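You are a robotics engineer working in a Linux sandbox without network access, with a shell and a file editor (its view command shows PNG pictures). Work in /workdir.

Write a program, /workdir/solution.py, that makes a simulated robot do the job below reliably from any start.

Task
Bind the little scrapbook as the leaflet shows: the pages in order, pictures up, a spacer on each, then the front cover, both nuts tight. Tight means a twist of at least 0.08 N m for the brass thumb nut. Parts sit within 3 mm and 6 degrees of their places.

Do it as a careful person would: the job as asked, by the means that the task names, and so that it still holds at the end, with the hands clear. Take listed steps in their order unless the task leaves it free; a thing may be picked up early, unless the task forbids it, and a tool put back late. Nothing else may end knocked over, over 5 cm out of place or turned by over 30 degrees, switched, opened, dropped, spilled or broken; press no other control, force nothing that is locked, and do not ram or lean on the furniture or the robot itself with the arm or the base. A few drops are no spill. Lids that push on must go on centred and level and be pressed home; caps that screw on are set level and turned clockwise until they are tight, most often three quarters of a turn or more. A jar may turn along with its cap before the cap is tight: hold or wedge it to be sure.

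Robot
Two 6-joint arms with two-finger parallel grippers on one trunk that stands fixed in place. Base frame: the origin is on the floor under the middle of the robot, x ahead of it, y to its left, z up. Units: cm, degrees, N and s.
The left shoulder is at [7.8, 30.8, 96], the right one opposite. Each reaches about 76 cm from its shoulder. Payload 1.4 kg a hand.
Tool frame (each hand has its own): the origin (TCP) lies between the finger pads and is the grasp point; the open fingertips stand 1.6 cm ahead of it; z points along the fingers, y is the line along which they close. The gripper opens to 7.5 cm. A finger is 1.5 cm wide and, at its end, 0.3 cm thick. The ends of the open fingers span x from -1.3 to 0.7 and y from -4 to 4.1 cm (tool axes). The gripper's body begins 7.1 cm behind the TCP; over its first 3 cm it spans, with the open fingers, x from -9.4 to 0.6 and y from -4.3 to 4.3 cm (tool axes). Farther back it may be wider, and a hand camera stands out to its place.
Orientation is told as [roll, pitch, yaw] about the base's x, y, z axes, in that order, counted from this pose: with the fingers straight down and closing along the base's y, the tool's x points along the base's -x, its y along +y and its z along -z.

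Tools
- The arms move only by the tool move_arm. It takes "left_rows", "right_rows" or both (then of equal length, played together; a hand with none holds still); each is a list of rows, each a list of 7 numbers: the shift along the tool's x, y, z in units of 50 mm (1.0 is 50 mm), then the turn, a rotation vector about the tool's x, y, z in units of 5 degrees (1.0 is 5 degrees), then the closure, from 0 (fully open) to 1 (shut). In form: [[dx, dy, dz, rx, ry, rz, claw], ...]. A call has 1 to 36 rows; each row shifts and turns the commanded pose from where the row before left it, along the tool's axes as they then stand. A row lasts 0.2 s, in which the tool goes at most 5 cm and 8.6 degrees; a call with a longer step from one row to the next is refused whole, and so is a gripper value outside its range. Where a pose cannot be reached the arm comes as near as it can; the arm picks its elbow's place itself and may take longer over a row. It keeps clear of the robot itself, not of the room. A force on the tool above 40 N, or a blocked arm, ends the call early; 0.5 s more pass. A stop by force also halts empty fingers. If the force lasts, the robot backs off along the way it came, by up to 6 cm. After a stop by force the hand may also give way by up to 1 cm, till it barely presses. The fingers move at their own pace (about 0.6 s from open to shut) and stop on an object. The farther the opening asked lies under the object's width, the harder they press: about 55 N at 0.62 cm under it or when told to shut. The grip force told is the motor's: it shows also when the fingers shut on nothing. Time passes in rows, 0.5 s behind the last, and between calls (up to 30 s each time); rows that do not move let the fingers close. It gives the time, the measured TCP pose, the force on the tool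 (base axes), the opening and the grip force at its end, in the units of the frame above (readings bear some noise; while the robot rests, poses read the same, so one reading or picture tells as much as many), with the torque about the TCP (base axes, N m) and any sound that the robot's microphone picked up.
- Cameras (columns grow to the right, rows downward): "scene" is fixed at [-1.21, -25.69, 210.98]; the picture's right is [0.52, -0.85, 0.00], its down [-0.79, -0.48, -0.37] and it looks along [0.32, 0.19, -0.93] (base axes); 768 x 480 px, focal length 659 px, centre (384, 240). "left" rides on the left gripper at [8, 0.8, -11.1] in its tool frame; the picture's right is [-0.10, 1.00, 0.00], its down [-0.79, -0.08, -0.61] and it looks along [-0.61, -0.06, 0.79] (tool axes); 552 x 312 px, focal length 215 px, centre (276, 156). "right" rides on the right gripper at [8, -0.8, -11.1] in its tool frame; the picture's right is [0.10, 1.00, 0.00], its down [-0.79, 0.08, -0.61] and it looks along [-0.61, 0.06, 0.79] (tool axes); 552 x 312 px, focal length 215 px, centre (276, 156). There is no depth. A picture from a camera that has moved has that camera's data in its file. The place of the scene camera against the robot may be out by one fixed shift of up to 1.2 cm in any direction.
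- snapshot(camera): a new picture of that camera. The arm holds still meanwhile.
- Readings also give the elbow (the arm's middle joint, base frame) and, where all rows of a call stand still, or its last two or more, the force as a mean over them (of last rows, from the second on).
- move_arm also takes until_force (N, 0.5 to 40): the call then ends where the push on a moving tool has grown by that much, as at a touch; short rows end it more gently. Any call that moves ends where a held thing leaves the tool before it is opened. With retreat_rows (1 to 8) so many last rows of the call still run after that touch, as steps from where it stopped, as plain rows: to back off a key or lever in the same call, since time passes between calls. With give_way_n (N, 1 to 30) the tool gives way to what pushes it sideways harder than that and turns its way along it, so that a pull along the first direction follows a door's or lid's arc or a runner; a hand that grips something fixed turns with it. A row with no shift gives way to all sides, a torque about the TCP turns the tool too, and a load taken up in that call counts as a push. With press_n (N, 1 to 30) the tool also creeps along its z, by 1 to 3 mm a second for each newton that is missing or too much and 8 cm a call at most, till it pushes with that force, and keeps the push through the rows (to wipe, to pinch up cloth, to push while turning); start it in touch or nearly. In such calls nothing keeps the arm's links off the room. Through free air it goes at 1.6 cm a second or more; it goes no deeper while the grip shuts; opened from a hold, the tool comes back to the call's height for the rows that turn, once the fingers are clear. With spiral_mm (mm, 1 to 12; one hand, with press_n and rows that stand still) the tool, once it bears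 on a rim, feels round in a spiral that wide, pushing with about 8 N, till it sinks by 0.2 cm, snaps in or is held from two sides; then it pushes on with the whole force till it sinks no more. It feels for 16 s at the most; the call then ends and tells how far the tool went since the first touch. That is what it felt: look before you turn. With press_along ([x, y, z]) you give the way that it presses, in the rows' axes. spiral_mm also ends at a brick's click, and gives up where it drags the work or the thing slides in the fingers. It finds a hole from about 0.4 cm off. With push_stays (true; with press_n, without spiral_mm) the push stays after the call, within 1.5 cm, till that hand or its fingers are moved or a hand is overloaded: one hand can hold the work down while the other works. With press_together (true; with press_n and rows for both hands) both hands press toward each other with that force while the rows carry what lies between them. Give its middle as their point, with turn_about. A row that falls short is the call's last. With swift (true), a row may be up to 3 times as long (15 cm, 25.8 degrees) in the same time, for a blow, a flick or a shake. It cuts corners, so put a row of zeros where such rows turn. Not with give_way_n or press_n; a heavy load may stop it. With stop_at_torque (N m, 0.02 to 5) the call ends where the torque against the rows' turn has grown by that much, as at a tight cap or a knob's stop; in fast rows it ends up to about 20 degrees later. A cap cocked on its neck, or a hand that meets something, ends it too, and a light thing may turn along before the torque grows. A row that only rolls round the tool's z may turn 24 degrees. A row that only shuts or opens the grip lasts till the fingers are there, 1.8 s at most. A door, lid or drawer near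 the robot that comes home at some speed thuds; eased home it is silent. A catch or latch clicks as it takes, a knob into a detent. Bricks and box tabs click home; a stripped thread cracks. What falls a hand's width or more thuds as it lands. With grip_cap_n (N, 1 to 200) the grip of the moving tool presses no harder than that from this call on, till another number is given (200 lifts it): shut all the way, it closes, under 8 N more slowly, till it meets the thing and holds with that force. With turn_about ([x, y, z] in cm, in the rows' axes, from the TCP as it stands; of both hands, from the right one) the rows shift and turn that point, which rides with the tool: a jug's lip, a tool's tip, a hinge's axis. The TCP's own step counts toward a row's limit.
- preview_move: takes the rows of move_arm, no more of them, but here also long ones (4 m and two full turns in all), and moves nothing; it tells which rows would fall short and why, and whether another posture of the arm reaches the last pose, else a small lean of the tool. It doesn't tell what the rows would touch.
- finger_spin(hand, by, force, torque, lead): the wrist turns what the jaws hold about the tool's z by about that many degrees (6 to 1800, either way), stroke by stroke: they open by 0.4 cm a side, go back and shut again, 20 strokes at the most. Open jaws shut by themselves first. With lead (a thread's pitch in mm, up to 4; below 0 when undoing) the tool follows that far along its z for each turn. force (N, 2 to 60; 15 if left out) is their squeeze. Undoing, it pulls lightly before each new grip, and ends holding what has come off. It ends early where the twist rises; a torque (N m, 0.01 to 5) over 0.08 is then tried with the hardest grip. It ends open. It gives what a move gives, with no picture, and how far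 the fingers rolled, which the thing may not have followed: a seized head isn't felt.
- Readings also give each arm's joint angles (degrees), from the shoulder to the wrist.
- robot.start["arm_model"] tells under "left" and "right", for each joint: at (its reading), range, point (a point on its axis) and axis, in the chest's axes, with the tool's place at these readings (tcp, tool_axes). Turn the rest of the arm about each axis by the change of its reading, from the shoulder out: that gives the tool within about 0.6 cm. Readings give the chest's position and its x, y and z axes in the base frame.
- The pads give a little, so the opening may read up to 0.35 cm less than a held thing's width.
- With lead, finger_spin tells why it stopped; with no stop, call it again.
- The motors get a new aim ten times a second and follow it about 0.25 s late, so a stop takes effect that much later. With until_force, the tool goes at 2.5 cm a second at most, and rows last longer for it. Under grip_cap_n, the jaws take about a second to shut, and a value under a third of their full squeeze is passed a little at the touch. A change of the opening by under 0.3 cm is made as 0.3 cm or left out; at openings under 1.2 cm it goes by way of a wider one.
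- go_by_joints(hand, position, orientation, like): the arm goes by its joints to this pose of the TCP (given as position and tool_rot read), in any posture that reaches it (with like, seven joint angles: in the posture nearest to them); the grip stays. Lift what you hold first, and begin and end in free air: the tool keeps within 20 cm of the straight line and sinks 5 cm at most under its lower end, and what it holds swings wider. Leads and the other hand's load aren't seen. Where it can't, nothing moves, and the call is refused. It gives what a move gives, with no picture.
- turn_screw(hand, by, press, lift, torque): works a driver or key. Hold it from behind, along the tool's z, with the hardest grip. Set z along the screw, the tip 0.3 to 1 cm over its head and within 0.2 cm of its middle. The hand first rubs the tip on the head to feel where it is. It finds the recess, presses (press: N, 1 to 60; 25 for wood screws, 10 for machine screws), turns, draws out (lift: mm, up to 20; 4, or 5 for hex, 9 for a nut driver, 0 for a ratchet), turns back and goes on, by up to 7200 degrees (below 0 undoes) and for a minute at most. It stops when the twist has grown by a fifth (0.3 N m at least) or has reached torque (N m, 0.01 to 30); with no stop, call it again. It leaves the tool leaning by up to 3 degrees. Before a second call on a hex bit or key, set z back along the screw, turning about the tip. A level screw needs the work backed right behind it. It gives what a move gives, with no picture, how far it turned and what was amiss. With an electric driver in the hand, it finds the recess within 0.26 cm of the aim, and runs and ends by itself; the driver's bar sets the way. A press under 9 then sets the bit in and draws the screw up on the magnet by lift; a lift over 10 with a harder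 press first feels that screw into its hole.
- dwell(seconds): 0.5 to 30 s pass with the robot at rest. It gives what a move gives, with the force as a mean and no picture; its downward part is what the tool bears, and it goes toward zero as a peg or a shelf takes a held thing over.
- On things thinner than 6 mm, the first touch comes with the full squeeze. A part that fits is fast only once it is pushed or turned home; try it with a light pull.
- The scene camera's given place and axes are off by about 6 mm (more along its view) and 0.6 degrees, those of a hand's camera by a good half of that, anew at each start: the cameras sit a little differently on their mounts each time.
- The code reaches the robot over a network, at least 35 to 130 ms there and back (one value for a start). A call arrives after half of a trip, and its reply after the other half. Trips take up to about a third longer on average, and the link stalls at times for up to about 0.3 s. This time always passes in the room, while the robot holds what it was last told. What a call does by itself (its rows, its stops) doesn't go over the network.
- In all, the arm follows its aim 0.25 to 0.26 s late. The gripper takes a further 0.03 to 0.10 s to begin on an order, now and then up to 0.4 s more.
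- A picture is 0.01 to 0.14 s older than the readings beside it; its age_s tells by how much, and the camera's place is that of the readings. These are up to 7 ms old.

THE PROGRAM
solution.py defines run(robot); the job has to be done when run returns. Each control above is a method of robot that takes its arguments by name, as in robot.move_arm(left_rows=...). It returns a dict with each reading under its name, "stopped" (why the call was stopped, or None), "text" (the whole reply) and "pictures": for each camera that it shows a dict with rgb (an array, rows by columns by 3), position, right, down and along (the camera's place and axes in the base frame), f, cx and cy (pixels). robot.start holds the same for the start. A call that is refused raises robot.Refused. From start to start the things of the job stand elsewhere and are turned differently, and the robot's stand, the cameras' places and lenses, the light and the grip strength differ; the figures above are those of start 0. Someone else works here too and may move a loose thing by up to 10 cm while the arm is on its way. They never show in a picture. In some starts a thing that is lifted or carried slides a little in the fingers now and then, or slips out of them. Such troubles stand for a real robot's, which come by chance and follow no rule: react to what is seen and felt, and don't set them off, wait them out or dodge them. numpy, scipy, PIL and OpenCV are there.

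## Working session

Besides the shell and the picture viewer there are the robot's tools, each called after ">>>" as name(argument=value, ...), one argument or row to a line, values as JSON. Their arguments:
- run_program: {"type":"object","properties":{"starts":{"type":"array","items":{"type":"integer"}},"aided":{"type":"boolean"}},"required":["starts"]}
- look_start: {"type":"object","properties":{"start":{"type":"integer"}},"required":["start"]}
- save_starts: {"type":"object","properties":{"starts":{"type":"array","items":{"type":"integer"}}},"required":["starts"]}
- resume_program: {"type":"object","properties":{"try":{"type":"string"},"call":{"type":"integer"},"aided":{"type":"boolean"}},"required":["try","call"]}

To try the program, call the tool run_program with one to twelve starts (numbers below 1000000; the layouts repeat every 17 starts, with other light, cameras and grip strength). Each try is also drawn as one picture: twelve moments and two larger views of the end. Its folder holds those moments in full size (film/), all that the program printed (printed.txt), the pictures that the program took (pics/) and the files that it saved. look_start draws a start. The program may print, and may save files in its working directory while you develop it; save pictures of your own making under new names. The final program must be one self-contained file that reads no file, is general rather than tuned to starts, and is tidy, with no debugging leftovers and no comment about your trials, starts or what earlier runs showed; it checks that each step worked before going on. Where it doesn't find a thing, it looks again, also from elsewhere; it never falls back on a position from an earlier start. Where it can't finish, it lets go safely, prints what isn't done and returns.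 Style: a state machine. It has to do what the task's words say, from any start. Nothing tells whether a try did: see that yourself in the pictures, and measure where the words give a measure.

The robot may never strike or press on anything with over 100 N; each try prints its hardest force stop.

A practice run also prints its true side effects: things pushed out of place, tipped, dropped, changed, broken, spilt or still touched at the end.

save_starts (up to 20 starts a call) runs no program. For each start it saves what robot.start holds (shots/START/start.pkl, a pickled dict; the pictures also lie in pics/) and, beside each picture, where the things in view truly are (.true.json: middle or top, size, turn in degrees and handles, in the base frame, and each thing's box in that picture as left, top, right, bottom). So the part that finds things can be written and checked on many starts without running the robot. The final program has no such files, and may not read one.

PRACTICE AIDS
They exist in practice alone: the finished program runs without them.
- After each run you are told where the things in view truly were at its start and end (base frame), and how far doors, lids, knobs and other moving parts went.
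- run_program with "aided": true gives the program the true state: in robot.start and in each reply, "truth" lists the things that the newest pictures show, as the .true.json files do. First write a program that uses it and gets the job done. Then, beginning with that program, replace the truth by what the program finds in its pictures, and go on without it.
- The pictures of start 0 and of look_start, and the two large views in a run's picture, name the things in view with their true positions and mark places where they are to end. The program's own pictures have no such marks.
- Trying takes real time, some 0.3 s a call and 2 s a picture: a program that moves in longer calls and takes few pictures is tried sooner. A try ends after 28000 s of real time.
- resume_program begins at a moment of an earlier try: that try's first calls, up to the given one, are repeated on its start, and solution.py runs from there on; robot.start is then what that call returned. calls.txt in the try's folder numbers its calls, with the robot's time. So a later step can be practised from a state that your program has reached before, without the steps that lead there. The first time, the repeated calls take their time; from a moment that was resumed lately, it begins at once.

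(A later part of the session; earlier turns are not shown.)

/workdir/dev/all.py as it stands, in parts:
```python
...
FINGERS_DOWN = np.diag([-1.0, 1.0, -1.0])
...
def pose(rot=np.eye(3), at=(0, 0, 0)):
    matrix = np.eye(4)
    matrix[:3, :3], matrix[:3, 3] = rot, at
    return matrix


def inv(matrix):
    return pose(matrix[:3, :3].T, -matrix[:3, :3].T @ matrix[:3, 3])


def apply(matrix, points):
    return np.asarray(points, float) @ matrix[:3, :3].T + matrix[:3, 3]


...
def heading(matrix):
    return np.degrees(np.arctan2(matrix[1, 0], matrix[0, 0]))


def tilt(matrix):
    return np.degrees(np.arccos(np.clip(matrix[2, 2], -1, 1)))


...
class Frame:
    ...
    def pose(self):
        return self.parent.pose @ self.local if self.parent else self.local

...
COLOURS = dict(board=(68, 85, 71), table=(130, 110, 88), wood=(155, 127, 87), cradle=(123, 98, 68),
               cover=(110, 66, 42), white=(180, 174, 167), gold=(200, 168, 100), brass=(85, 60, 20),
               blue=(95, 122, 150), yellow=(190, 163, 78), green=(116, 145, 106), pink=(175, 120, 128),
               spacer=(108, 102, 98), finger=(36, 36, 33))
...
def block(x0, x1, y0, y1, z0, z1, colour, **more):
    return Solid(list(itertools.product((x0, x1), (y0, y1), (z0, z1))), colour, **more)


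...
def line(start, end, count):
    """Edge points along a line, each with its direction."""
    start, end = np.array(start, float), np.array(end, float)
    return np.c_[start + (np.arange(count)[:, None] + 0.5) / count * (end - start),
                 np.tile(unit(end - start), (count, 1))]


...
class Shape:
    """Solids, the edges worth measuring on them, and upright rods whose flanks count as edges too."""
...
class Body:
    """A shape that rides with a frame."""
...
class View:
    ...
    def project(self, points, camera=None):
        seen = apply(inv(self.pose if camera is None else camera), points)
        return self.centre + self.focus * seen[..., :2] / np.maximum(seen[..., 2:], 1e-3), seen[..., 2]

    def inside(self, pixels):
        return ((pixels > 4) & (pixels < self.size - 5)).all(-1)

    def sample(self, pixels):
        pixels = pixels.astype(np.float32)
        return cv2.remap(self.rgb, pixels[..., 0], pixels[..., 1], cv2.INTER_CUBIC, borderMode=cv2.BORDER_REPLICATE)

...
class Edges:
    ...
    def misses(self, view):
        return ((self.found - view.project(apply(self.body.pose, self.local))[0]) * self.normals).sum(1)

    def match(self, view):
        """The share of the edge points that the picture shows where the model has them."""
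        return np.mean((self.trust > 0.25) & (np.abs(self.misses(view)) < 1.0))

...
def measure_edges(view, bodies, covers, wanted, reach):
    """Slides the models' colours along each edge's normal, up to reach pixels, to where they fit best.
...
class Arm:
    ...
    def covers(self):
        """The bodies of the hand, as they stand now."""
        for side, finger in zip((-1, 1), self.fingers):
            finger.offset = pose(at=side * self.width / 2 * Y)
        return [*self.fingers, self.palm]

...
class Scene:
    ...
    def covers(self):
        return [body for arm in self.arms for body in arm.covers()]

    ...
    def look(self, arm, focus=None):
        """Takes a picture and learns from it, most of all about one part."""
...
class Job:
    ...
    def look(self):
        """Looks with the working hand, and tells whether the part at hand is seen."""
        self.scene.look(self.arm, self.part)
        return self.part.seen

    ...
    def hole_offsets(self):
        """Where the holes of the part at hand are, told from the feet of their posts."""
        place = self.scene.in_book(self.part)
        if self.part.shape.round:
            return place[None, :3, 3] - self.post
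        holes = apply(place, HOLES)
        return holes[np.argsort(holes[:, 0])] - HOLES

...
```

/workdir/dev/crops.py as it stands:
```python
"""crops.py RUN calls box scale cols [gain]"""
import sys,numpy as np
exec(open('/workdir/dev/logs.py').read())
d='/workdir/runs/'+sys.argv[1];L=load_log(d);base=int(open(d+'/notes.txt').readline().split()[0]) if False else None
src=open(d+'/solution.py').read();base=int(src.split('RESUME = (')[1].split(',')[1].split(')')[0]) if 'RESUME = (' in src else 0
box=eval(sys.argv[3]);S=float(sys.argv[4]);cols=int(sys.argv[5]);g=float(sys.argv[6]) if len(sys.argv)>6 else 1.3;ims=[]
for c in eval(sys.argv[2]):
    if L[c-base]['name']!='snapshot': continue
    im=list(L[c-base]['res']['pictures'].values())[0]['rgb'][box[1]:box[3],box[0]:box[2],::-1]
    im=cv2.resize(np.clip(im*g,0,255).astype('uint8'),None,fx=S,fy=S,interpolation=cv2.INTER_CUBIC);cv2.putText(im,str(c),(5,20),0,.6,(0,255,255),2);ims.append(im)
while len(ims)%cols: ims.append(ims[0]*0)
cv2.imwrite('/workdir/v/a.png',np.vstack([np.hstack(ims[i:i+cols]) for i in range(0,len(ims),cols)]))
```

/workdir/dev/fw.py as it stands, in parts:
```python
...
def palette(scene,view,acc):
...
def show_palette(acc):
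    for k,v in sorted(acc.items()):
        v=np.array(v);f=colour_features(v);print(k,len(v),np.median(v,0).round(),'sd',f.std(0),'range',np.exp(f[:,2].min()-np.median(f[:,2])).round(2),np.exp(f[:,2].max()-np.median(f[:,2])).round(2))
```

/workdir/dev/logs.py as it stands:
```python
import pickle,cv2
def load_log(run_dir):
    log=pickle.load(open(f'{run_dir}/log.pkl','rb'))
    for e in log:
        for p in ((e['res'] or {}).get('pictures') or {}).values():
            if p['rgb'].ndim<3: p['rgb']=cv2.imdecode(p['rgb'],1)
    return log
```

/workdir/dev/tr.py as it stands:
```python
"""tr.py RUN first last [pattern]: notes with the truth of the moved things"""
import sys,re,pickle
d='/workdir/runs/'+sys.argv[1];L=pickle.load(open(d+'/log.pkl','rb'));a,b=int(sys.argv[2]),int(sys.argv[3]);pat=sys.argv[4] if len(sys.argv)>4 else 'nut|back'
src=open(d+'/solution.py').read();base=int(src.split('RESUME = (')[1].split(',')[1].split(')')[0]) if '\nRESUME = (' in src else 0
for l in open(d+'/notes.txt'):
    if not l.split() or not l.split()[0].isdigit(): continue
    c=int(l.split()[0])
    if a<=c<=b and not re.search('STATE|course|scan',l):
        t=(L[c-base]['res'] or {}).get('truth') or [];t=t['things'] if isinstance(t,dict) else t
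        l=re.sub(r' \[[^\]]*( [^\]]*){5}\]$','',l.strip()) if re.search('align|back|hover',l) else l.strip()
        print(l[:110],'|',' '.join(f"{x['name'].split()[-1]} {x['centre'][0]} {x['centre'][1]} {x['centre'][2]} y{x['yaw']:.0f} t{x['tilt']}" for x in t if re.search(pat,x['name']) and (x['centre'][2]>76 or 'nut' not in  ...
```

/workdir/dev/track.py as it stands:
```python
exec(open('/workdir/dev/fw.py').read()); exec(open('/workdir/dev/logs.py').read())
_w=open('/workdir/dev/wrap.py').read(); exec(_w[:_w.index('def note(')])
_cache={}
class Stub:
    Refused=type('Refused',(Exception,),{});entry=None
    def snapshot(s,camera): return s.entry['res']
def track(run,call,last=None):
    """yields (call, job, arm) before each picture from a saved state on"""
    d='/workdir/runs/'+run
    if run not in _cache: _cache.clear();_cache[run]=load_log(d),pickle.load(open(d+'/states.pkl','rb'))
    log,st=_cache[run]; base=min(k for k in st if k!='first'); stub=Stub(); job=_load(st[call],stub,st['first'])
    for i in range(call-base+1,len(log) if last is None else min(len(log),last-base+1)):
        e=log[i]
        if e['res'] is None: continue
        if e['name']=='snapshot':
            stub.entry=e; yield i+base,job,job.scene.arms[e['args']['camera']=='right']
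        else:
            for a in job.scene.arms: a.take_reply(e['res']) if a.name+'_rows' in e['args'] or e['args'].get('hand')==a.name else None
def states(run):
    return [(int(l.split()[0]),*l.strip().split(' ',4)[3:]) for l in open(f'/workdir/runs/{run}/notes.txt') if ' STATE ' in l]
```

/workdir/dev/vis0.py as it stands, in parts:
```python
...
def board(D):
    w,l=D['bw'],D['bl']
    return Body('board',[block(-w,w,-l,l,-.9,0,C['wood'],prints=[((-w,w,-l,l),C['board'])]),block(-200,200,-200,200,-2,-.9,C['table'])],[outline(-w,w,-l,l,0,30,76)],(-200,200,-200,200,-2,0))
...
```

```bash
cd /workdir && cut -c1-400 runs/023_start119037/notes.txt
```

```text
455 620s before [-0.04 -0.20 3.53 -0.04 -0.19 3.49] [([49.3, -5.4, 79.2], -90.0, 1), ([49.5, -5.0, 77.1], -90.0, 0)]
456 638s spiral None chest axes: [[1.0, 0.0, 0.0001], [0.0, 1.0, 0.0], [-0.0001, 0.0, 1.0]] [1.1, 1.2, 5.6] 5.76
457 638s after [0.10 -0.48 3.43 0.10 -0.41 3.42] 0.95 [([49.5, -5.3, 79.0], -89.0, 1), ([49.5, -5.0, 77.1], -90.0, 0)]
460 641s up [-0.03 -0.76 5.59 -0.03 -0.69 5.54] 0.86 [([49.5, -5.9, 81.2], -89.0, 1), ([49.5, -5.0, 77.1], -90.0, 0)]
462 643s before [0.38 0.06 3.99 0.38 0.05 4.01] [([49.7, -5.2, 79.7], -90.0, 1), ([49.5, -5.0, 77.1], -90.0, 0)]
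463 661s spiral None chest axes: [[1.0, 0.0, 0.0], [0.0, 1.0, 0.0], [0.0, 0.0, 1.0]] [-2.1, -0.5, 2.9] 5.76
464 661s after [0.43 -0.15 3.43 0.43 -0.12 3.44] 0.91 [([49.8, -5.1, 79.1], -90.0, 0), ([49.5, -5.0, 77.1], -90.0, 0)]
467 664s up [0.16 -0.17 5.80 0.16 -0.12 5.74] 0.90 [([49.6, -5.3, 81.4], -89.0, 1), ([49.5, -5.0, 77.1], -90.0, 0)]
469 667s before [0.06 0.27 4.07 0.06 0.26 4.07] [([49.4, -5.0, 79.8], -91.0, 1), ([49.5, -5.0, 77.1], -90.0, 0)]
470 686s spiral None chest axes: [[1.0, 0.0, 0.0001], [0.0, 1.0, 0.0], [-0.0001, 0.0, 1.0]] [2.8, 2.7, 6.4] 5.76
471 686s after [-0.07 0.14 2.37 -0.07 0.17 2.49] 0.91 [([49.4, -5.0, 78.0], -90.0, 1), ([49.5, -5.0, 77.1], -90.0, 0)]
474 688s up [-0.46 -0.24 4.16 -0.46 -0.21 4.18] 0.96 [([49.0, -5.2, 79.9], -90.0, 1), ([49.5, -5.1, 77.1], -90.0, 0)]
476 691s before [0.15 -0.29 3.89 0.15 -0.30 3.88] [([49.6, -5.5, 79.6], -91.0, 1), ([49.5, -5.1, 77.1], -90.0, 0)]
477 709s spiral None chest axes: [[1.0, 0.0, 0.0001], [0.0, 1.0, 0.0], [-0.0001, 0.0, 1.0]] [-2.8, -0.6, 7.8] 5.76
478 709s after [0.35 -0.41 3.47 0.34 -0.29 3.70] 0.97 [([50.0, -5.3, 78.7], -88.0, 6), ([49.5, -5.0, 77.1], -90.0, 0)]
481 712s up [-0.48 -1.13 4.80 -0.49 -1.02 4.88] 0.96 [([49.1, -6.1, 80.2], -89.0, 3), ([49.5, -5.1, 77.1], -90.0, 0)]
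483 715s before [0.03 0.03 3.76 0.03 0.04 3.75] [([49.5, -5.2, 79.5], -91.0, 1), ([49.5, -5.1, 77.1], -90.0, 0)]
484 724s spiral stopped in row 2 (right hand): it sank and bears again, or is held from two sides; the commanded pose is now the measured one stopped in row 2 (right hand): it sank and bears again, or is held from two sides; the commanded pose is now the measured one [-0.2, 0.9, 0.6] 5.76
485 724s after [-0.11 -0.09 2.57 -0.11 -0.07 2.58] 0.93 [([49.4, -5.2, 78.2], -90.0, 1), ([49.5, -5.1, 77.1], -90.0, 0)]
488 728s up [-0.45 -0.29 4.69 -0.45 -0.26 4.62] 0.92 [([49.0, -5.4, 80.4], -90.0, 2), ([49.5, -5.1, 77.1], -90.0, 0)]
490 731s before [0.50 0.16 3.98 0.50 0.15 3.98] [([49.9, -5.1, 79.7], -91.0, 1), ([49.5, -5.1, 77.1], -90.0, 0)]
491 749s spiral None chest axes: [[1.0, 0.0, 0.0001], [0.0, 1.0, 0.0], [-0.0001, 0.0, 1.0]] [-3.8, -1.0, 4.5] 5.76
492 749s after [0.58 0.15 3.46 0.58 0.19 3.53] 0.98 [([50.0, -5.0, 79.0], -90.0, 1), ([49.5, -5.0, 77.1], -90.0, 0)]
495 752s up [0.08 -0.29 5.13 0.08 -0.25 5.08] 0.95 [([49.5, -5.3, 80.8], -90.0, 1), ([49.5, -5.0, 77.1], -90.0, 0)]
```

```bash
cd /workdir && cat > dev/events.py <<'E'
"""events.py RUN...: stops, and things that moved while no hand was near"""
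import sys,pickle,numpy as np
for run in sys.argv[1:]:
    try: L=pickle.load(open('/workdir/runs/'+run+'/log.pkl','rb'))
    except Exception as e: continue
    last={};hands={};print('==',run,len(L))
    for c,e in enumerate(L):
        r=e['res'] or {}
        for h in('left','right'):
            if h+'_position' in r: hands[h]=np.array(r[h+'_position'])
        if r.get('stopped') and 'torque' not in r['stopped']: print(c,r['stopped'][:70])
        if 'sound' in r.get('text','') or 'thud' in r.get('text',''): print(c,[l for l in r['text'].split('\n') if 'sound' in l or 'thud' in l])
        t=r.get('truth') or [];t=t['things'] if isinstance(t,dict) else t
        if e['name'] not in('snapshot','start'): continue
        for n in set(x['name'] for x in t):
            if 'shirt' in n: continue
            for x in [x for x in t if x['name']==n]:
                p=np.array(x['centre']);old=last.setdefault(n,[])
                if not old or min(np.linalg.norm(p-q) for q in old)>0.7:
                    if c>0 and min(np.linalg.norm(p-q) for q in hands.values())>8 and np.hypot(*(p[:2]-[y['centre'] for y in t if 'back' in y['name']][0][:2]))>5.5 if any('back' in y['name'] for y in t) else False: print(c,'MOVED',n,x['centre'],x['yaw'],x['tilt'],[q.tolist() for q in old][:4])
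                    old.append(p)
E
python dev/events.py $(ls runs | grep -E "^0(1[2-9]|2[0-2])") 2>&1 | cut -c1-220
```

```text
== 012_start12 12
== 012_start2 28
== 013_start12 124
== 013_start8 78
== 014_start12 307
== 014_start2 162
== 015_start12 24
== 016_start12 56
== 017_start12 42
== 018_start12 150
== 019_start12 79
77 stopped in row 5 (right hand): the held thing left the tool; the comma
== 020_start12 86
== 021_start1 108
11 MOVED scrapbook leaflet [85.9, -11.6, 86.8] -80.0 0 []
== 021_start6 115
6 MOVED scrapbook leaflet [75.2, 12.6, 86.8] -91.0 0 []
== 022_start102017 310
6 MOVED scrapbook leaflet [77.1, -4.0, 86.8] -91.0 0 []
== 022_start119037 902
6 MOVED scrapbook leaflet [81.1, -6.4, 86.8] -78.0 0 []
26 stopped in row 4 (left hand): the held thing left the tool; the comman
27 stopped in row 1 (left hand): the held thing left the tool; the comman
30 MOVED blue scrapbook page [41.2, 10.2, 75.7] -90.0 0 [[42.0, 10.0, 75.7]]
612 MOVED scrapbook front [51.9, -21.5, 75.6] -89.0 0 [[51.2, -21.6, 75.6], [50.2, -21.8, 76.0], [49.3, -5.2, 81.3], [49.3, -5.5, 79.3]]
== 022_start136061 920
11 MOVED scrapbook leaflet [86.0, -6.7, 86.8] -101.0 0 []
340 MOVED pink scrapbook page [47.7, 24.7, 75.7] -90.0 0 [[47.0, 24.5, 75.7], [46.5, 24.4, 76.8], [54.4, -4.4, 82.7], [54.3, -5.2, 80.1]]
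412 stopped in row 15 (left hand): the held thing left the tool; the comma
415 MOVED pink scrapbook page [48.2, 24.1, 75.7] -90.0 0 [[47.0, 24.5, 75.7], [46.5, 24.4, 76.8], [54.4, -4.4, 82.7], [54.3, -5.2, 80.1]]
== 022_start153080 561
6 MOVED scrapbook leaflet [70.7, 3.9, 86.8] -79.0 0 []
```

```bash
cd /workdir && sed -i "s/if re.search(pat,x\['name'\]) and (x\['centre'\]\[2\]>76 or 'nut' not in x\['name'\] or len(sys.argv)>4)/if re.search(pat,x['name']) and (x['centre'][2]>75.9 or 'spacer' not in x['name'])/" dev/tr.py && python dev/tr.py 022_start102017 112 160 'spacer' | cut -c1-230; python dev/tr.py 022_start153080 395 561 'nut' | grep -B7 -A3 SETBACK | cut -c1-200 | head -40
```

```text
112 152s released [0.02 0.04 0.89 -0.64 -0.21 -0.18] 0.89 | strip 49.5 -10.2 76.1 y90 t0
118 164s hover [0.14 -0.07 -0.01] 0.96 | strip 49.5 -10.2 76.1 y90 t0
120 166s down [0.09 -0.06 -0.06] 0.97 | strip 49.5 -10.2 76.1 y90 t0
122 168s shut 5.58 10.90 [-8.14 -23.72 0.02 -0.51 -0.03 0.31] 0.96 | strip 49.5 -10.2 76.1 y90 t0
124 170s lifted 5.58 [-0.02 0.18 -0.11 0.05 0.27 0.21] 0.83 | strip 49.5 -10.2 76.1 y90 t0 strip 40.7 -33.9 76.9 y-90 t2
128 182s above [0.37 -0.46 6.47 0.37 -0.51 6.53] 0.94 | strip 49.5 -10.2 76.1 y90 t0 strip 49.9 -10.8 82.1 y89 t2
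130 184s align [0.21 0.10 3.96 0.21 0.10 3.99] 0.85 | strip 49.5 -10.2 76.1 y90 t0 strip 49.8 -10.2 79.6 y90 t1
132 186s align [0.12 0.10 3.86 0.12 0.11 3.85] 0.89 | strip 49.5 -10.2 76.1 y90 t0 strip 49.7 -10.2 79.4 y90 t1
134 189s align [0.04 0.10 3.71 0.04 0.09 3.71] 0.92 | strip 49.5 -10.2 76.1 y90 t0 strip 49.6 -10.2 79.3 y90 t2
136 191s align [0.02 0.12 3.99 0.02 0.13 3.99] 0.88 | strip 49.5 -10.2 76.1 y90 t0 strip 49.6 -10.2 79.6 y90 t2
138 194s align [-0.10 0.06 3.74 -0.10 0.06 3.72] 0.83 | strip 49.5 -10.2 76.1 y90 t0 strip 49.4 -10.3 79.2 y90 t2
140 195s pushed [-0.20 -0.09 3.60 -0.20 -0.08 3.57] 0.67 [-1.3, -0.4, 4.8] | strip 49.5 -10.2 76.1 y90 t0 strip 49.4 -10.3 79.0 y90 t2
142 198s align [-0.02 0.17 3.69 -0.02 0.19 3.65] 0.90 | strip 49.5 -10.2 76.1 y90 t0 strip 49.5 -10.0 79.1 y90 t3
144 200s align [0.10 0.04 3.95 0.10 0.05 3.97] 0.86 | strip 49.5 -10.2 76.1 y90 t0 strip 49.6 -10.2 79.3 y90 t3
146 202s pushed [0.05 0.01 2.72 0.05 0.03 2.74] 0.92 [0.3, 0.2, 1.7] | strip 49.5 -10.2 76.1 y90 t0 strip 49.6 -10.2 78.2 y90 t3
148 204s pushed [0.05 0.02 2.71 0.05 0.04 2.73] 0.92 [0.4, -0.7, 6.0] | strip 49.5 -10.2 76.1 y90 t0 strip 49.6 -10.2 78.2 y90 t3
151 206s released [0.00 0.00 1.10 0.00 0.00 180.00] 0.27 | strip 49.5 -10.2 76.1 y90 t0 strip 49.6 -10.2 78.1 y90 t3
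151 206s SETBACK the spacer does not lie on the stack | strip 49.5 -10.2 76.1 y90 t0 strip 49.6 -10.2 78.1 y90 t3
160 223s hover [0.19 0.48 -0.08] 0.97 | strip 49.5 -10.2 76.1 y90 t0 strip 49.6 -10.2 78.1 y90 t3
497 905s twist 179.79 1979.04 1.51 None 0.07 | nut 41.2 9.8 78.9 y0 t1 nut 37.6 9.8 78.8 y-99 t1
500 912s back [0.11 -0.04 0.19] [0.01 0.00 2.87] 0.84 | nut 41.3 9.8 78.8 y0 t0 nut 37.7 9.8 78.8 y-99 t0
501 922s twist 178.83 2157.87 1.51 None 0.19 | nut 41.2 9.8 78.9 y0 t1 nut 37.6 9.8 78.8 y83 t1
505 930s back [0.01 -0.18 -0.09] [0.01 0.00 2.83] 0.81 | nut 41.2 9.8 78.8 y0 t0 nut 37.6 9.8 78.8 y84 t0
507 932s back [-0.42 0.21 -0.11] [0.01 0.01 2.83] 0.81 | nut 41.2 9.8 78.8 y0 t0 nut 37.6 9.8 78.8 y84 t0
509 935s back [-0.17 -0.17 -0.13] [0.00 0.01 2.83] 0.90 | nut 41.2 9.8 78.8 y0 t0 nut 37.6 9.8 78.8 y84 t0
511 938s back [-0.38 -0.30 -0.11] [0.00 0.01 2.83] 0.90 | nut 41.2 9.8 78.8 y0 t0 nut 37.6 9.8 78.8 y84 t0
511 938s SETBACK the fingers do not come round the nut | nut 41.2 9.8 78.8 y0 t0 nut 37.6 9.8 78.8 y84 t0
516 943s strokes right (145.0, -35.0) 10.00 [-1.80 0.01 2.82 -0.36 -0.09 0.00] 0.74 | nut 41.3 9.8 78.8 y0 t0 nut 37.7 9.8 78.8 y84 t0
522 950s back [0.19 -0.53 0.06] [0.00 0.01 2.82] 0.91 | nut 41.3 9.8 78.8 y0 t0 nut 37.7 9.8 78.8 y84 t0
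524 953s back [-0.35 0.22 -0.13] [0.00 0.01 2.82] 0.84 | nut 41.3 9.8 78.8 y0 t0 nut 37.7 9.8 78.8 y84 t0
526 956s back [-0.22 -0.15 -0.12] [0.00 0.01 2.82] 0.84 | nut 41.3 9.8 78.8 y0 t0 nut 37.7 9.8 78.8 y84 t0
528 958s back [-0.22 -0.13 -0.09] [0.00 0.01 2.82] 0.78 | nut 41.3 9.8 78.8 y0 t0 nut 37.7 9.8 78.8 y84 t0
528 958s SETBACK the fingers do not come round the nut | nut 41.3 9.8 78.8 y0 t0 nut 37.7 9.8 78.8 y84 t0
533 964s strokes right (140.0, -40.0) 10.00 [-1.80 0.01 2.82 -0.43 -0.05 0.00] 0.78 | nut 41.3 9.8 78.8 y0 t0 nut 37.7 9.8 78.8 y84 t0
539 972s back [0.37 -0.29 0.49] [0.00 0.01 2.82] 0.87 | nut 41.3 9.8 78.8 y0 t0 nut 37.7 9.8 78.8 y84 t0
541 975s back [-0.00 -0.25 -0.11] [0.00 0.01 2.82] 0.84 | nut 41.3 9.8 78.8 y0 t0 nut 37.7 9.8 78.8 y84 t0
```

```bash
cd /workdir && for r in 022_start102017 022_start119037 022_start136061 022_start153080 014_start12 014_start2 013_start12; do echo == $r; grep -E "pushed|released" runs/$r/notes.txt | grep -B2 released | grep -v "^--" | sed -E 's/ [0-9]+s / /' | awk '{ if ($2=="pushed") printf "%s z %s %s F%s | ", $1, $5, $8, $12; else print "rel", $5}' ; done 2>&1 | cut -c1-150; python dev/crops.py 022_start102017 "[146,148,151,154,155,156]" "(170,90,400,240)" 2.4 2 1.6
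```

```text
== 022_start102017
43 z 2.43 2.45] F1.0] | 45 z 1.41 1.43] F2.5] | rel 0.45
77 z 2.54 2.56] F0.1] | 79 z 1.45 1.47] F0.8] | rel 0.63
107 z 2.64 2.82] F1.2] | 109 z 1.88 2.06] F0.2] | rel 0.89
146 z 2.72 2.74] F1.7] | 148 z 2.71 2.73] F6.0] | rel 1.10
196 z 2.63 2.66] F-0.2] | 198 z 2.17 2.20] F2.9] | rel 1.34
236 z 2.57 2.57] F1.2] | 238 z 2.49 2.50] F4.9] | rel 1.10
== 022_start119037
70 z 2.43 2.62] F1.5] | 72 z 2.05 2.31] F1.2] | rel 0.41
100 z 2.45 2.44] F0.4] | 102 z 1.54 1.55] F2.0] | rel 0.59
134 z 2.59 2.78] F1.4] | 136 z 1.81 2.00] F1.7] | rel 0.89
202 z 2.67 2.68] F0.8] | 204 z 2.51 2.51] F7.4] | rel 1.13
236 z 2.51 2.70] F0.9] | 238 z 2.39 2.59] F3.1] | rel 1.41
275 z 2.48 2.47] F0.7] | rel 1.61
389 z 2.99 2.99] F6.0] | 391 z 2.99 2.99] F7.7] | rel 1.95
434 z 2.83 2.87] F3.3] | rel 2.12
600 z 3.41 3.42] F7.5] | 639 z 2.57 2.56] F1.4] | rel 2.37
== 022_start136061
40 z 2.63 2.83] F2.1] | 42 z 2.53 2.70] F4.9] | rel 0.40
72 z 2.45 2.64] F1.3] | 74 z 1.37 1.56] F0.3] | rel 0.56
106 z 2.42 2.81] F1.1] | 108 z 1.99 2.38] F2.1] | rel 0.88
140 z 2.63 2.83] F1.3] | 142 z 2.39 2.59] F3.7] | rel 1.12
182 z 2.49 2.66] F0.3] | 184 z 2.20 2.37] F0.1] | rel 1.41
215 z 2.49 2.68] F0.9] | rel 1.60
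480 z 3.50 3.71] F4.5] | 523 z 2.60 2.97] F1.4] | rel 1.95
554 z 2.73 2.93] F1.1] | rel 2.11
587 z 2.68 2.86] F0.4] | rel 2.43
== 022_start153080
38 z 2.60 2.60] F1.3] | 40 z 1.19 1.19] F1.5] | rel 0.42
67 z 2.56 2.56] F2.7] | 69 z 2.34 2.41] F7.6] | rel 0.62
96 z 2.62 2.62] F0.9] | 98 z 1.81 1.81] F1.3] | rel 0.95
123 z 2.60 2.57] F0.9] | 125 z 2.04 2.01] F2.1] | rel 1.10
148 z 2.63 2.63] F2.0] | 150 z 2.62 2.63] F4.9] | rel 1.44
198 z 2.48 2.50] F3.8] | rel 1.62
222 z 2.65 2.63] F1.6] | rel 1.95
249 z 2.87 2.89] F4.0] | rel 2.11
273 z 2.45 2.45] F0.3] | rel 2.39
== 014_start12
rel 0.44
rel 0.62
rel 0.94
rel 1.11
rel 1.47
rel 1.64
rel 1.98
rel 2.11
rel 2.43
== 014_start2
rel 0.40
rel 0.61
rel 0.88
rel 1.10
== 013_start12
rel 0.43
rel 0.60
rel 0.89
```

View /workdir/v/a.png

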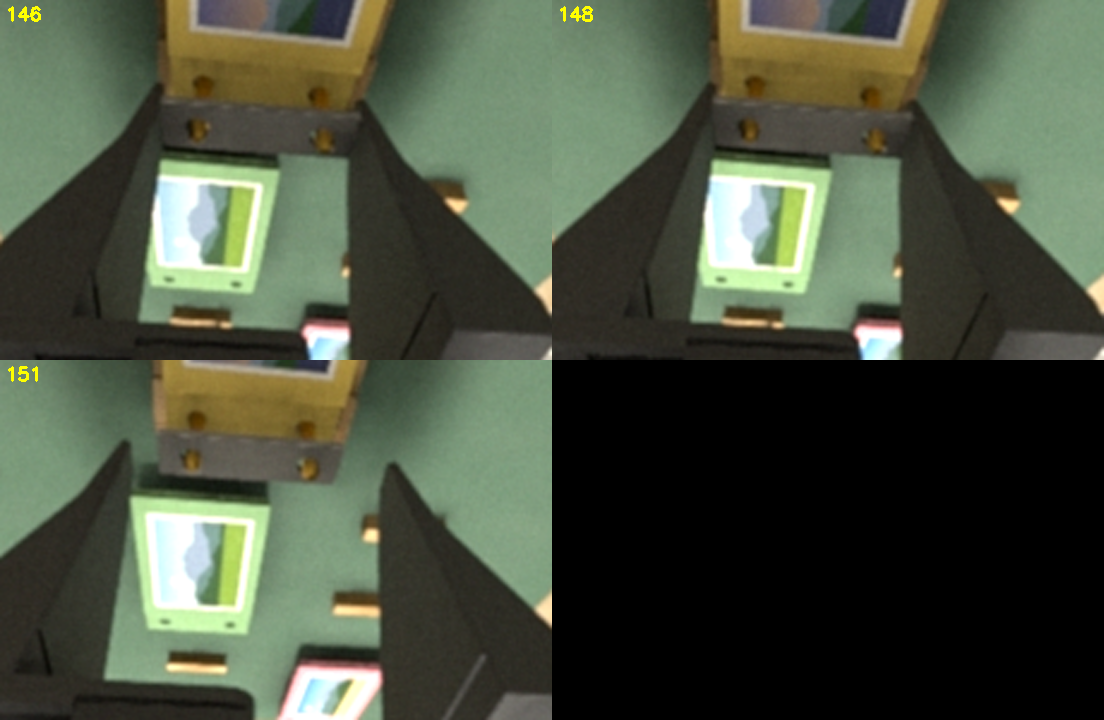

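```bash
cd /workdir && cat > dev/t23.py <<'E'
exec(open('/workdir/dev/track.py').read())
for run,k,calls in (('022_start136061',285,(293,295,303)),('022_start119037',369,(389,391)),('022_start119037',412,(434,)),('022_start136061',362,(378,380))):
    for c,job,arm in track(run,k,max(calls)):
        sc=job.scene; sc.look(arm,job.part)
        if c in calls:
            T=inv(sc.book.pose)@arm.pose
            out=[]
            for f in arm.covers()[:2]:
                P=apply(inv(sc.book.pose)@f.pose,f.shape.solids[0].corners); out.append(P[P[:,2].argmin()].round(2))
            print(run,c,job.part.name,job.hole_offsets().round(2).ravel(),out,'lean',round(tilt(T@pose(FINGERS_DOWN))),'head',round(heading(T@pose(FINGERS_DOWN))))
E
python dev/t23.py; python dev/crops.py 022_start136061 "[293,295]" "(150,60,420,240)" 2.2 2 1.3
```

```text
022_start136061 293 pink page [0.09 0.07 2.95 0.09 0.1  3.12] [array([-2.66,  0.12,  2.2 ]), array([2.92, 0.18, 2.45])] lean 32 head -91
022_start136061 295 pink page [0.1  0.07 2.92 0.09 0.08 3.09] [array([-2.65,  0.11,  2.18]), array([2.92, 0.17, 2.43])] lean 32 head -91
022_start136061 303 pink page [ 0.08 -0.    2.92  0.07  0.02  3.1 ] [array([-2.67,  0.05,  2.16]), array([2.91, 0.1 , 2.44])] lean 32 head -91
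022_start119037 389 pink page [0.01 0.07 2.99 0.01 0.09 2.99] [array([-2.74,  0.03,  2.15]), array([2.85, 0.06, 2.35])] lean 21 head -90
022_start119037 391 pink page [0.02 0.08 2.99 0.02 0.11 2.99] [array([-2.73,  0.04,  2.15]), array([2.85, 0.08, 2.35])] lean 21 head -90
022_start119037 434 spacer [-0.01  0.16  2.81 -0.01  0.17  2.8 ] [array([ 2.77, -0.  ,  2.3 ]), array([-2.8 ,  0.03,  2.27])] lean 22 head 90
022_start136061 378 pink page [0.03 0.07 2.82 0.01 0.1  3.2 ] [array([-2.68,  0.43,  2.18]), array([2.87, 0.38, 2.77])] lean 29 head -94
022_start136061 380 pink page [0.04 0.07 2.8  0.02 0.1  3.18] [array([-2.67,  0.44,  2.16]), array([2.88, 0.38, 2.75])] lean 29 head -94
```

View /workdir/v/a.png

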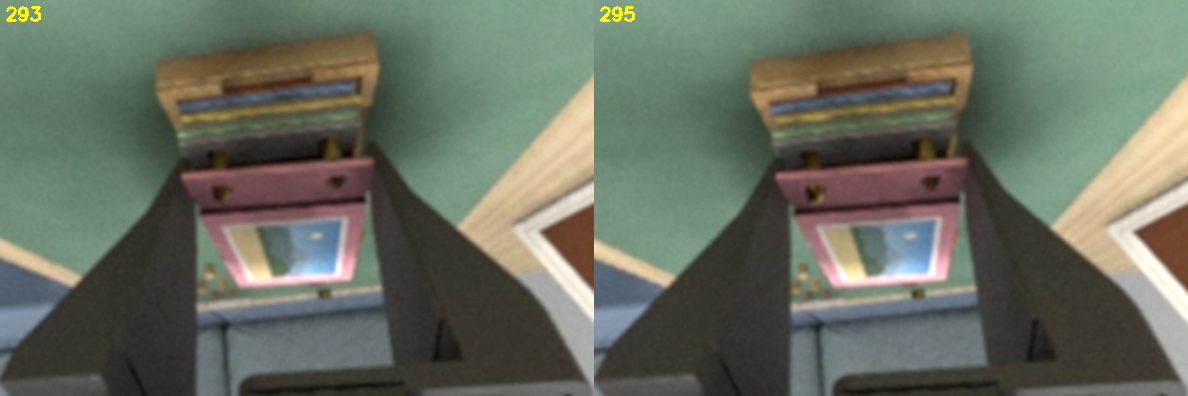

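```bash
cd /workdir && python - <<'E'
exec(open('/workdir/dev/logs.py').read())
L=load_log('/workdir/runs/022_start119037')
for c in (659,661,663,665,667,668):
    r=L[c]['res'];print(c,r['right_position'],r['right_tool_rot'],r['right_joint angles'],r['right_contact_force'])
print(L[665]['args'])
E
python dev/crops.py 022_start119037 "[664,666,672]" "(170,70,400,240)" 2.4 2 1.6; grep -E "^(65[5-9]|66)" runs/022_start119037/notes.txt | grep course
```

```text
659 [51.45, -0.21, 81.49] [-1.2, -21.2, 90.0] [31.7, 66.5, 0.0, 38.9, 62.0, 72.7, -56.2] [3.0, 1.8, -0.2]
661 [51.22, -0.08, 81.63] [-1.3, -21.4, 90.6] [31.9, 65.6, 0.0, 40.3, 61.4, 72.5, -56.5] [-1.0, -0.9, -0.5]
663 [51.33, 0.07, 81.77] [-1.7, -21.8, 90.7] [32.0, 65.3, 0.0, 40.6, 60.9, 72.4, -56.4] [3.3, 2.7, -0.9]
665 [51.52, 0.33, 81.44] [-2.3, -22.4, 91.2] [32.0, 65.2, 0.0, 41.8, 59.1, 72.2, -56.6] [1.7, -0.7, 0.9]
667 [50.92, 0.16, 81.02] [1.1, -20.4, -29.9] [35.3, 68.7, 0.0, 35.4, 66.0, 107.9, 63.4] [-4.6, -4.0, -0.5]
668 [51.17, 0.22, 81.8] [1.7, -20.6, -30.1] [35.2, 68.7, 0.0, 33.8, 67.1, 107.9, 63.4] [-2.9, -1.3, -0.5]
{'right_rows': [[0.025, 0.002, 0.061, 0.0, 0.0, 0.0, 1.0], [0.025, 0.001, 0.061, 0.0, 0.0, 0.0, 1.0], [0.025, 0.002, 0.061, 0.0, 0.0, 0.0, 1.0], [0.025, 0.002, 0.061, 0.0, 0.0, 0.0, 1.0]]}
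655 884s course 7.69 [1.80 0.00 0.00 0.00 0.00 67.83] (100.0, -30.0)
658 890s course 8.33 [1.80 0.00 0.00 0.00 0.00 57.84] (90.0, -30.0)
```

View /workdir/v/a.png

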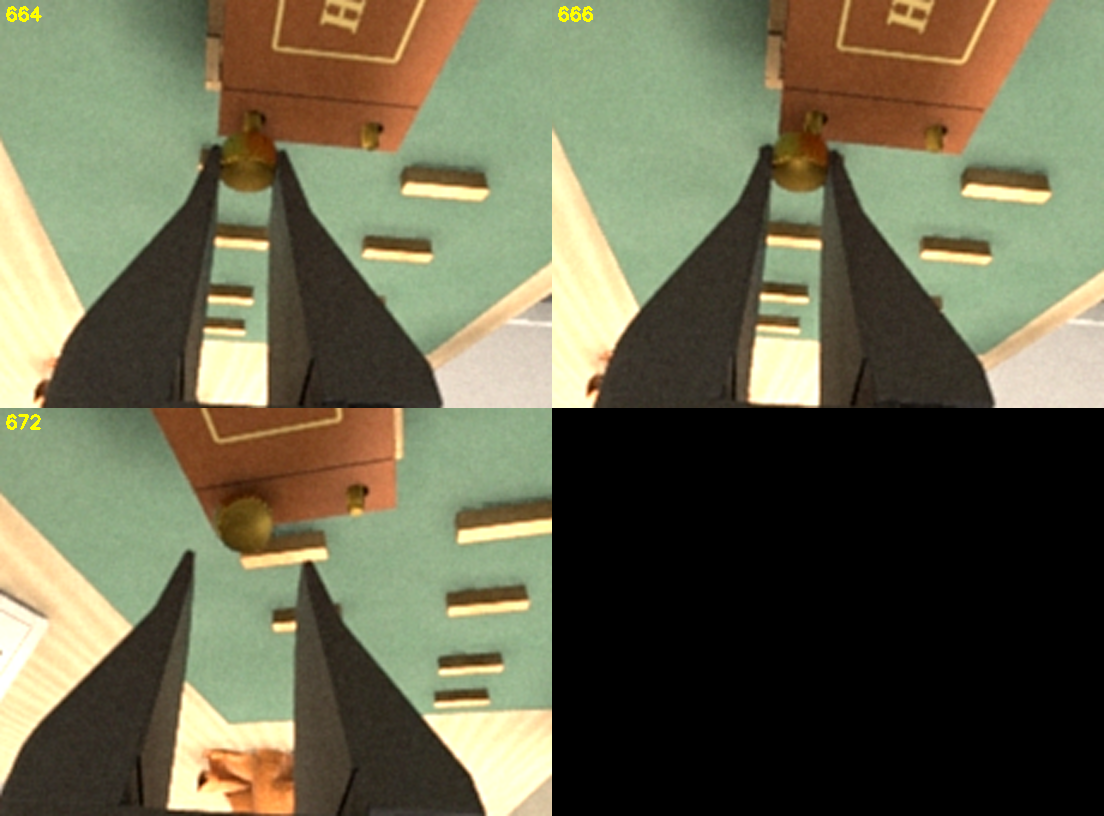

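```bash
cd /workdir && python - <<'E'
import pickle,numpy as np
for run in ('022_start119037','022_start136061','022_start153080'):
    L=pickle.load(open('/workdir/runs/'+run+'/log.pkl','rb'))
    for c in range(len(L)-1,0,-1):
        t=(L[c]['res'] or {}).get('truth') or [];t=t['things'] if isinstance(t,dict) else t
        if sum('page' in x['name'] for x in t)==4: break
    print(run,c,[(x['name'].split()[0 if 'page' in x['name'] else 1][:5],*x['centre'][:2],x['yaw']) for x in t if 'scrapbook' in x['name'] and 'leaf' not in x['name'] or 'spacer' in x['name']])
E
grep -h released runs/022_start119037/notes.txt | cut -c1-70; ls runs/022_start153080; cat runs/022_start153080/printed.txt | head
```

```text
022_start119037 901 [('blue', 49.4, -5.0, -91.0), ('space', 49.4, -0.3, 91.0), ('yello', 49.5, -5.0, -90.0), ('space', 49.5, -0.3, 90.0), ('green', 49.4, -5.0, -91.0), ('space', 49.5, -0.4, 91.0), ('pink', 49.5, -5.0, -90.0), ('space', 49.5, -0.4, 91.0), ('front', 49.8, -5.1, -87.0), ('back', 49.5, -5.1, -89.0)]
022_start136061 919 [('blue', 54.3, -5.0, -92.0), ('space', 54.5, -0.3, -92.0), ('yello', 54.5, -5.0, -90.0), ('space', 54.5, -0.3, 90.0), ('green', 54.5, -5.0, -90.0), ('space', 54.4, -0.3, 90.0), ('pink', 54.5, -5.0, -89.0), ('space', 54.4, -0.3, 91.0), ('front', 54.5, -5.1, -89.0), ('back', 54.6, -5.1, -89.0)]
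022_start153080 560 [('blue', 39.6, 4.9, -89.0), ('space', 39.4, 9.6, -89.0), ('yello', 39.4, 5.0, -91.0), ('space', 39.5, 9.6, -89.0), ('green', 39.4, 4.9, -90.0), ('space', 39.4, 9.6, -90.0), ('pink', 39.4, 5.0, -91.0), ('space', 39.4, 9.7, 90.0), ('front', 39.5, 4.9, -90.0), ('back', 39.5, 4.9, -89.0)]
75 114s released [0.01 0.03 0.41 -0.24 -0.01 0.15] 0.99
105 159s released [0.00 -0.00 0.59 -0.07 -0.77 -179.82] 0.98
139 207s released [-0.02 0.05 0.89 -0.33 -0.25 0.35] 0.96
207 298s released [-0.05 0.02 1.13 0.59 -1.02 179.67] 0.93
241 342s released [-0.07 -0.00 1.41 -0.21 -0.14 0.67] 0.93
278 398s released [-0.05 0.01 1.61 0.18 -0.24 -179.89] 0.96
394 534s released [-0.02 0.05 1.95 -0.11 -0.05 0.10] 0.98
437 598s released [-0.02 0.02 2.12 0.37 0.11 179.49] 0.94
642 868s released [-0.04 -0.00 2.37 -0.55 -0.10 0.12] 0.98
calls.txt
film
film.png
log.pkl
notes.txt
pics
printed.txt
solution.py
states.pkl
real 1272 sim 1002.6 calls 561 todo 0 setbacks 2
```

```bash
cd /workdir && cat dev/fw.py | head -50; cat > dev/t24.py <<'E'
exec(open('/workdir/dev/track.py').read())
run='022_start119037';ims=[]
keys=[k for k,*_ in states(run)]
for c,job,arm in track(run,805,813):
    sc=job.scene;view=sc.look(arm);print(c,arm.name,{b.name:round(m,2) for b,m in sc.matches.items()})
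    xs,ys=np.arange(-14,8,.05),np.arange(-40,33,.05)
    P=np.stack(np.meshgrid(xs,ys,[0]),-1)[:,:,0]
    px,d=view.project(apply(sc.board.pose,P));im=view.sample(px)*(view.inside(px)&(d>2))[...,None]
    im=np.clip(im*1.2,0,255).astype('uint8').transpose(1,0,2)[::-1,::-1,::-1].copy()
    for y in range(-40,33,5): cv2.putText(im,str(y),(int((33-y)/.05)-8,12),0,.4,(0,255,255),1);cv2.line(im,(int((33-y)/.05),14),(int((33-y)/.05),24),(0,255,255))
    for x in range(-12,8,4): cv2.putText(im,str(x),(0,int((8-x)/.05)+4),0,.4,(0,255,255),1)
    ims.append(im)
cv2.imwrite('/workdir/v/a.png',cv2.resize(np.vstack(ims[:3]),None,fx=.8,fy=.8,interpolation=cv2.INTER_AREA))
E
python dev/t24.py
```

```text
import glob,pickle,time,sys,os
src=''.join(open(f).read() for f in sorted(glob.glob('/workdir/src/*.py')))
exec(compile(src,'/workdir/dev/all.py','exec'))
open('/workdir/dev/all.py','w').write(src)
np.set_printoptions(precision=2,suppress=True,linewidth=170)
def draw(scene,view,S=2,box=None,wanted=None,gain=None):
    g=gain or 1.3/view.gain.mean()
    im=cv2.resize(np.clip(view.rgb[:,:,::-1]*g,0,255).astype('uint8'),None,fx=S,fy=S,interpolation=cv2.INTER_CUBIC)
    view.follow()
    for e in measure_edges(view,scene.bodies,scene.covers,wanted or scene.bodies,2):
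        uv=view.project(apply(e.body.pose,e.local))[0]
        for u,w,r in zip(uv,e.trust,e.misses(view)):
            cv2.circle(im,tuple(np.round(((u+.5)*S-.5)*8).astype(int)),8 if S<4 else 12,(255,0,0) if w<.25 else (0,255,0) if abs(r)<.5 else (0,0,255),-1,cv2.LINE_AA,3)
    return im if box is None else im[box[1]*S:box[3]*S,box[0]*S:box[2]*S]
def sheet(ims,out,cols=2):
    ims=list(ims)
    while len(ims)%cols: ims.append(ims[0]*0)
    cv2.imwrite(out,np.vstack([np.hstack(ims[i:i+cols]) for i in range(0,len(ims),cols)]))
def rel(T): return np.r_[T[:3,3],np.degrees(Rotation.from_matrix(T[:3,:3]).as_rotvec())]
def palette(scene,view,acc):
    pix=np.stack(np.meshgrid(*(np.arange(s) for s in view.size)),-1)
    B=scene.bodies+scene.covers
    d,c,o=view.cast(B,pix);c=np.nan_to_num(c,nan=-1).reshape(*pix.shape[:2],3);o=o.reshape(pix.shape[:2])
    key=o*1e7+c@[1,256,65536.]/100
    for k in np.unique(key):
        m=cv2.erode((key==k).astype('uint8'),np.ones((3,3)))>0
        if m.sum()<12 or c[m][0][0]<0: continue
        acc.setdefault((B[o[m][0]].name,tuple(c[m][0].round().astype(int).tolist())),[]).append(np.median(view.rgb[m],0)/view.gain)
def show_palette(acc):
    for k,v in sorted(acc.items()):
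        v=np.array(v);f=colour_features(v);print(k,len(v),np.median(v,0).round(),'sd',f.std(0),'range',np.exp(f[:,2].min()-np.median(f[:,2])).round(2),np.exp(f[:,2].max()-np.median(f[:,2])).round(2))
808 left {'board': np.float64(1.0), 'cradle': np.float64(0.97), 'blue page': np.float64(0.37), 'green page': np.float64(0.56), 'pink page': np.float64(1.0), 'front cover': np.float64(0.92), 'nut': np.float64(0.62)}
811 right {'board': np.float64(1.0), 'cradle': np.float64(0.92), 'back': np.float64(0.91), 'blue page': np.float64(0.24), 'pink page': np.float64(1.0), 'front cover': np.float64(0.96)}
813 right {'board': np.float64(1.0), 'cradle': np.float64(0.88), 'back': np.float64(0.94), 'posts': np.float64(0.38), 'blue page': np.float64(0.93), 'green page': np.float64(0.38), 'pink page': np.float64(1.0), 'front cover': np.float64(0.98), 'nut': np.float64(0.94)}
```

View /workdir/v/a.png

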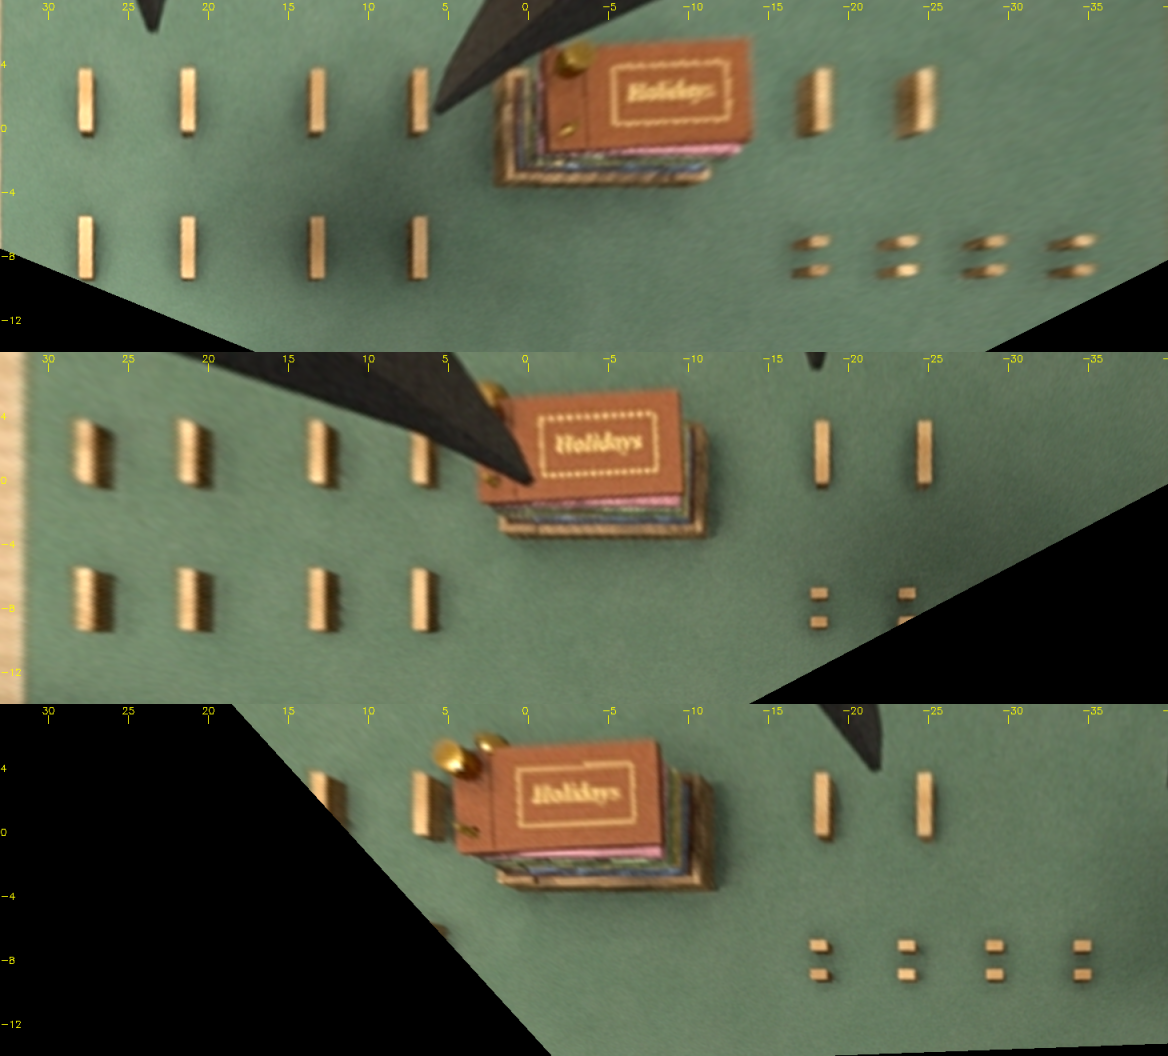

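```bash
cd /workdir && cat > dev/t25.py <<'E'
exec(open('/workdir/dev/track.py').read())
def rests(p):
    a,b,y1,y2,c,d,e,xa,xb,xs,ya,yb,yf,ys,dy=p
    R=[(x-a,x+a,y+o-b,y+o+b) for x,y in((xa,ya),(xb,ya),(xa,yb),(xb,yb),(xb,yf)) for o in(y1,y2)]
    R+=[(xs+s*e-c,xs+s*e+c,ys-k*dy-d,ys-k*dy+d) for k in range(4) for s in(-1,1)]
    return R
def shape(p):
    R=rests(p)
    def ol(r):
        x0,x1,y0,y1=r;C=np.array([(x0,y0,0),(x1,y0,0),(x1,y1,0),(x0,y1,0),(x0,y0,0)]);n=5 if x1-x0>2 else 1
        return np.vstack([line(a,b,k) for a,b,k in zip(C,C[1:],(n,1,n,1))])
    return Shape(COLOURS['wood'],[block(*r,-1,0,COLOURS['wood'],shade=.55) for r in R],[ol(r) for r in R])
p=np.array([1.95,.4,-1.8,-8.2,.3,.5,.9,-7.5,1.7,-8,14.8,29.3,-16.6,-18.2,5.5]);p[10:12]=15,29.5
views=[]
for run,k,last in(('022_start119037',805,822),('022_start153080',None,None),('022_start136061',None,None)):
    st=states(run)
    for kk in([k] if k else [s[0] for s in st if s[1] in('check_seat',)][-3:]+[s[0] for s in st if s[1]=='carry'][-4:]):
        for c,job,arm in track(run,kk,last or kk+4):
            v=job.scene.look(arm)
            if job.scene.matches.get(job.scene.fixture[1],0)>.7:
                import copy;sc=job.scene;B=[Body(b.name,b.shape,type('F',(),dict(pose=b.pose))) for b in sc.bodies];C=[Body(b.name,b.shape,type('F',(),dict(pose=b.pose))) for b in sc.covers];views.append((v,B,C,sc.board.pose))
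print(len(views))
for it in range(3):
    S=shape(p);A=[];r=[];col=[]
    D=[(shape(p+.01*e).fixed_edges[:,:3]-S.fixed_edges[:,:3])/.01 for e in np.eye(len(p))]
    for v,B,C,board in views:
        body=Body('r',S,type('F',(),dict(pose=board)))
        for g in measure_edges(v,B+[body],C,[body],3):
            idx=[np.abs(S.fixed_edges[:,:3]-l).sum(1).argmin() for l in g.local];m=g.misses(v)
            u=v.project(apply(board,g.local))[0]
            J=np.array([((v.project(apply(board,g.local+.01*d[idx]))[0]-u)*g.normals).sum(1)/.01 for d in D]).T
            w=g.trust/(1+(m/.7)**2);A.append(J*w[:,None]);r.append(m*w)
            if it==2: print(len(m),round(g.match(v),2),end='; ')
    A=np.vstack(A);r=np.concatenate(r);p=p+np.linalg.lstsq(A,r,rcond=None)[0];print(len(r),r.std().round(2),p.round(3).tolist())
acc={}
for v,B,C,board in views:
    sc=type('S',(),dict(bodies=B+[Body('r',shape(p),type('F',(),dict(pose=board)))],covers=C));palette(sc,v,acc)
show_palette({k:v for k,v in acc.items() if k[0] in('r','board')})
E
python dev/t25.py
```

```text
20
1222 0.23 [1.923, 0.413, -1.822, -8.224, 0.311, 0.507, 0.901, -7.498, 1.71, -8.005, 14.975, 29.463, -16.583, -18.203, 5.496]
1228 0.19 [1.916, 0.419, -1.824, -8.233, 0.315, 0.509, 0.9, -7.502, 1.711, -8.007, 14.957, 29.462, -16.577, -18.203, 5.496]
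152 1.0; 131 1.0; 73 1.0; 152 1.0; 131 1.0; 73 1.0; 23 1.0; 35 1.0; 24 1.0; 22 1.0; 24 1.0; 25 1.0; 72 1.0; 34 0.71; 8 1.0; 24 0.96; 74 0.89; 68 0.99; 24 1.0; 58 0.95; 1227 0.17 [1.913, 0.416, -1.824, -8.237, 0.316, 0.51, 0.9, -7.504, 1.711, -8.007, 14.951, 29.463, -16.575, -18.202, 5.496]
('board', (68, 85, 71)) 20 [68. 85. 71.] sd [0.01 0.   0.  ] range 1.0 1.01
('board', (130, 110, 88)) 20 [122. 107.  87.] sd [0.03 0.08 0.09] range 0.9 1.22
('r', (85, 70, 48)) 19 [49. 40. 22.] sd [0.02 0.07 0.24] range 0.82 1.82
('r', (155, 127, 87)) 20 [156. 130.  93.] sd [0.02 0.02 0.08] range 0.83 1.11
```

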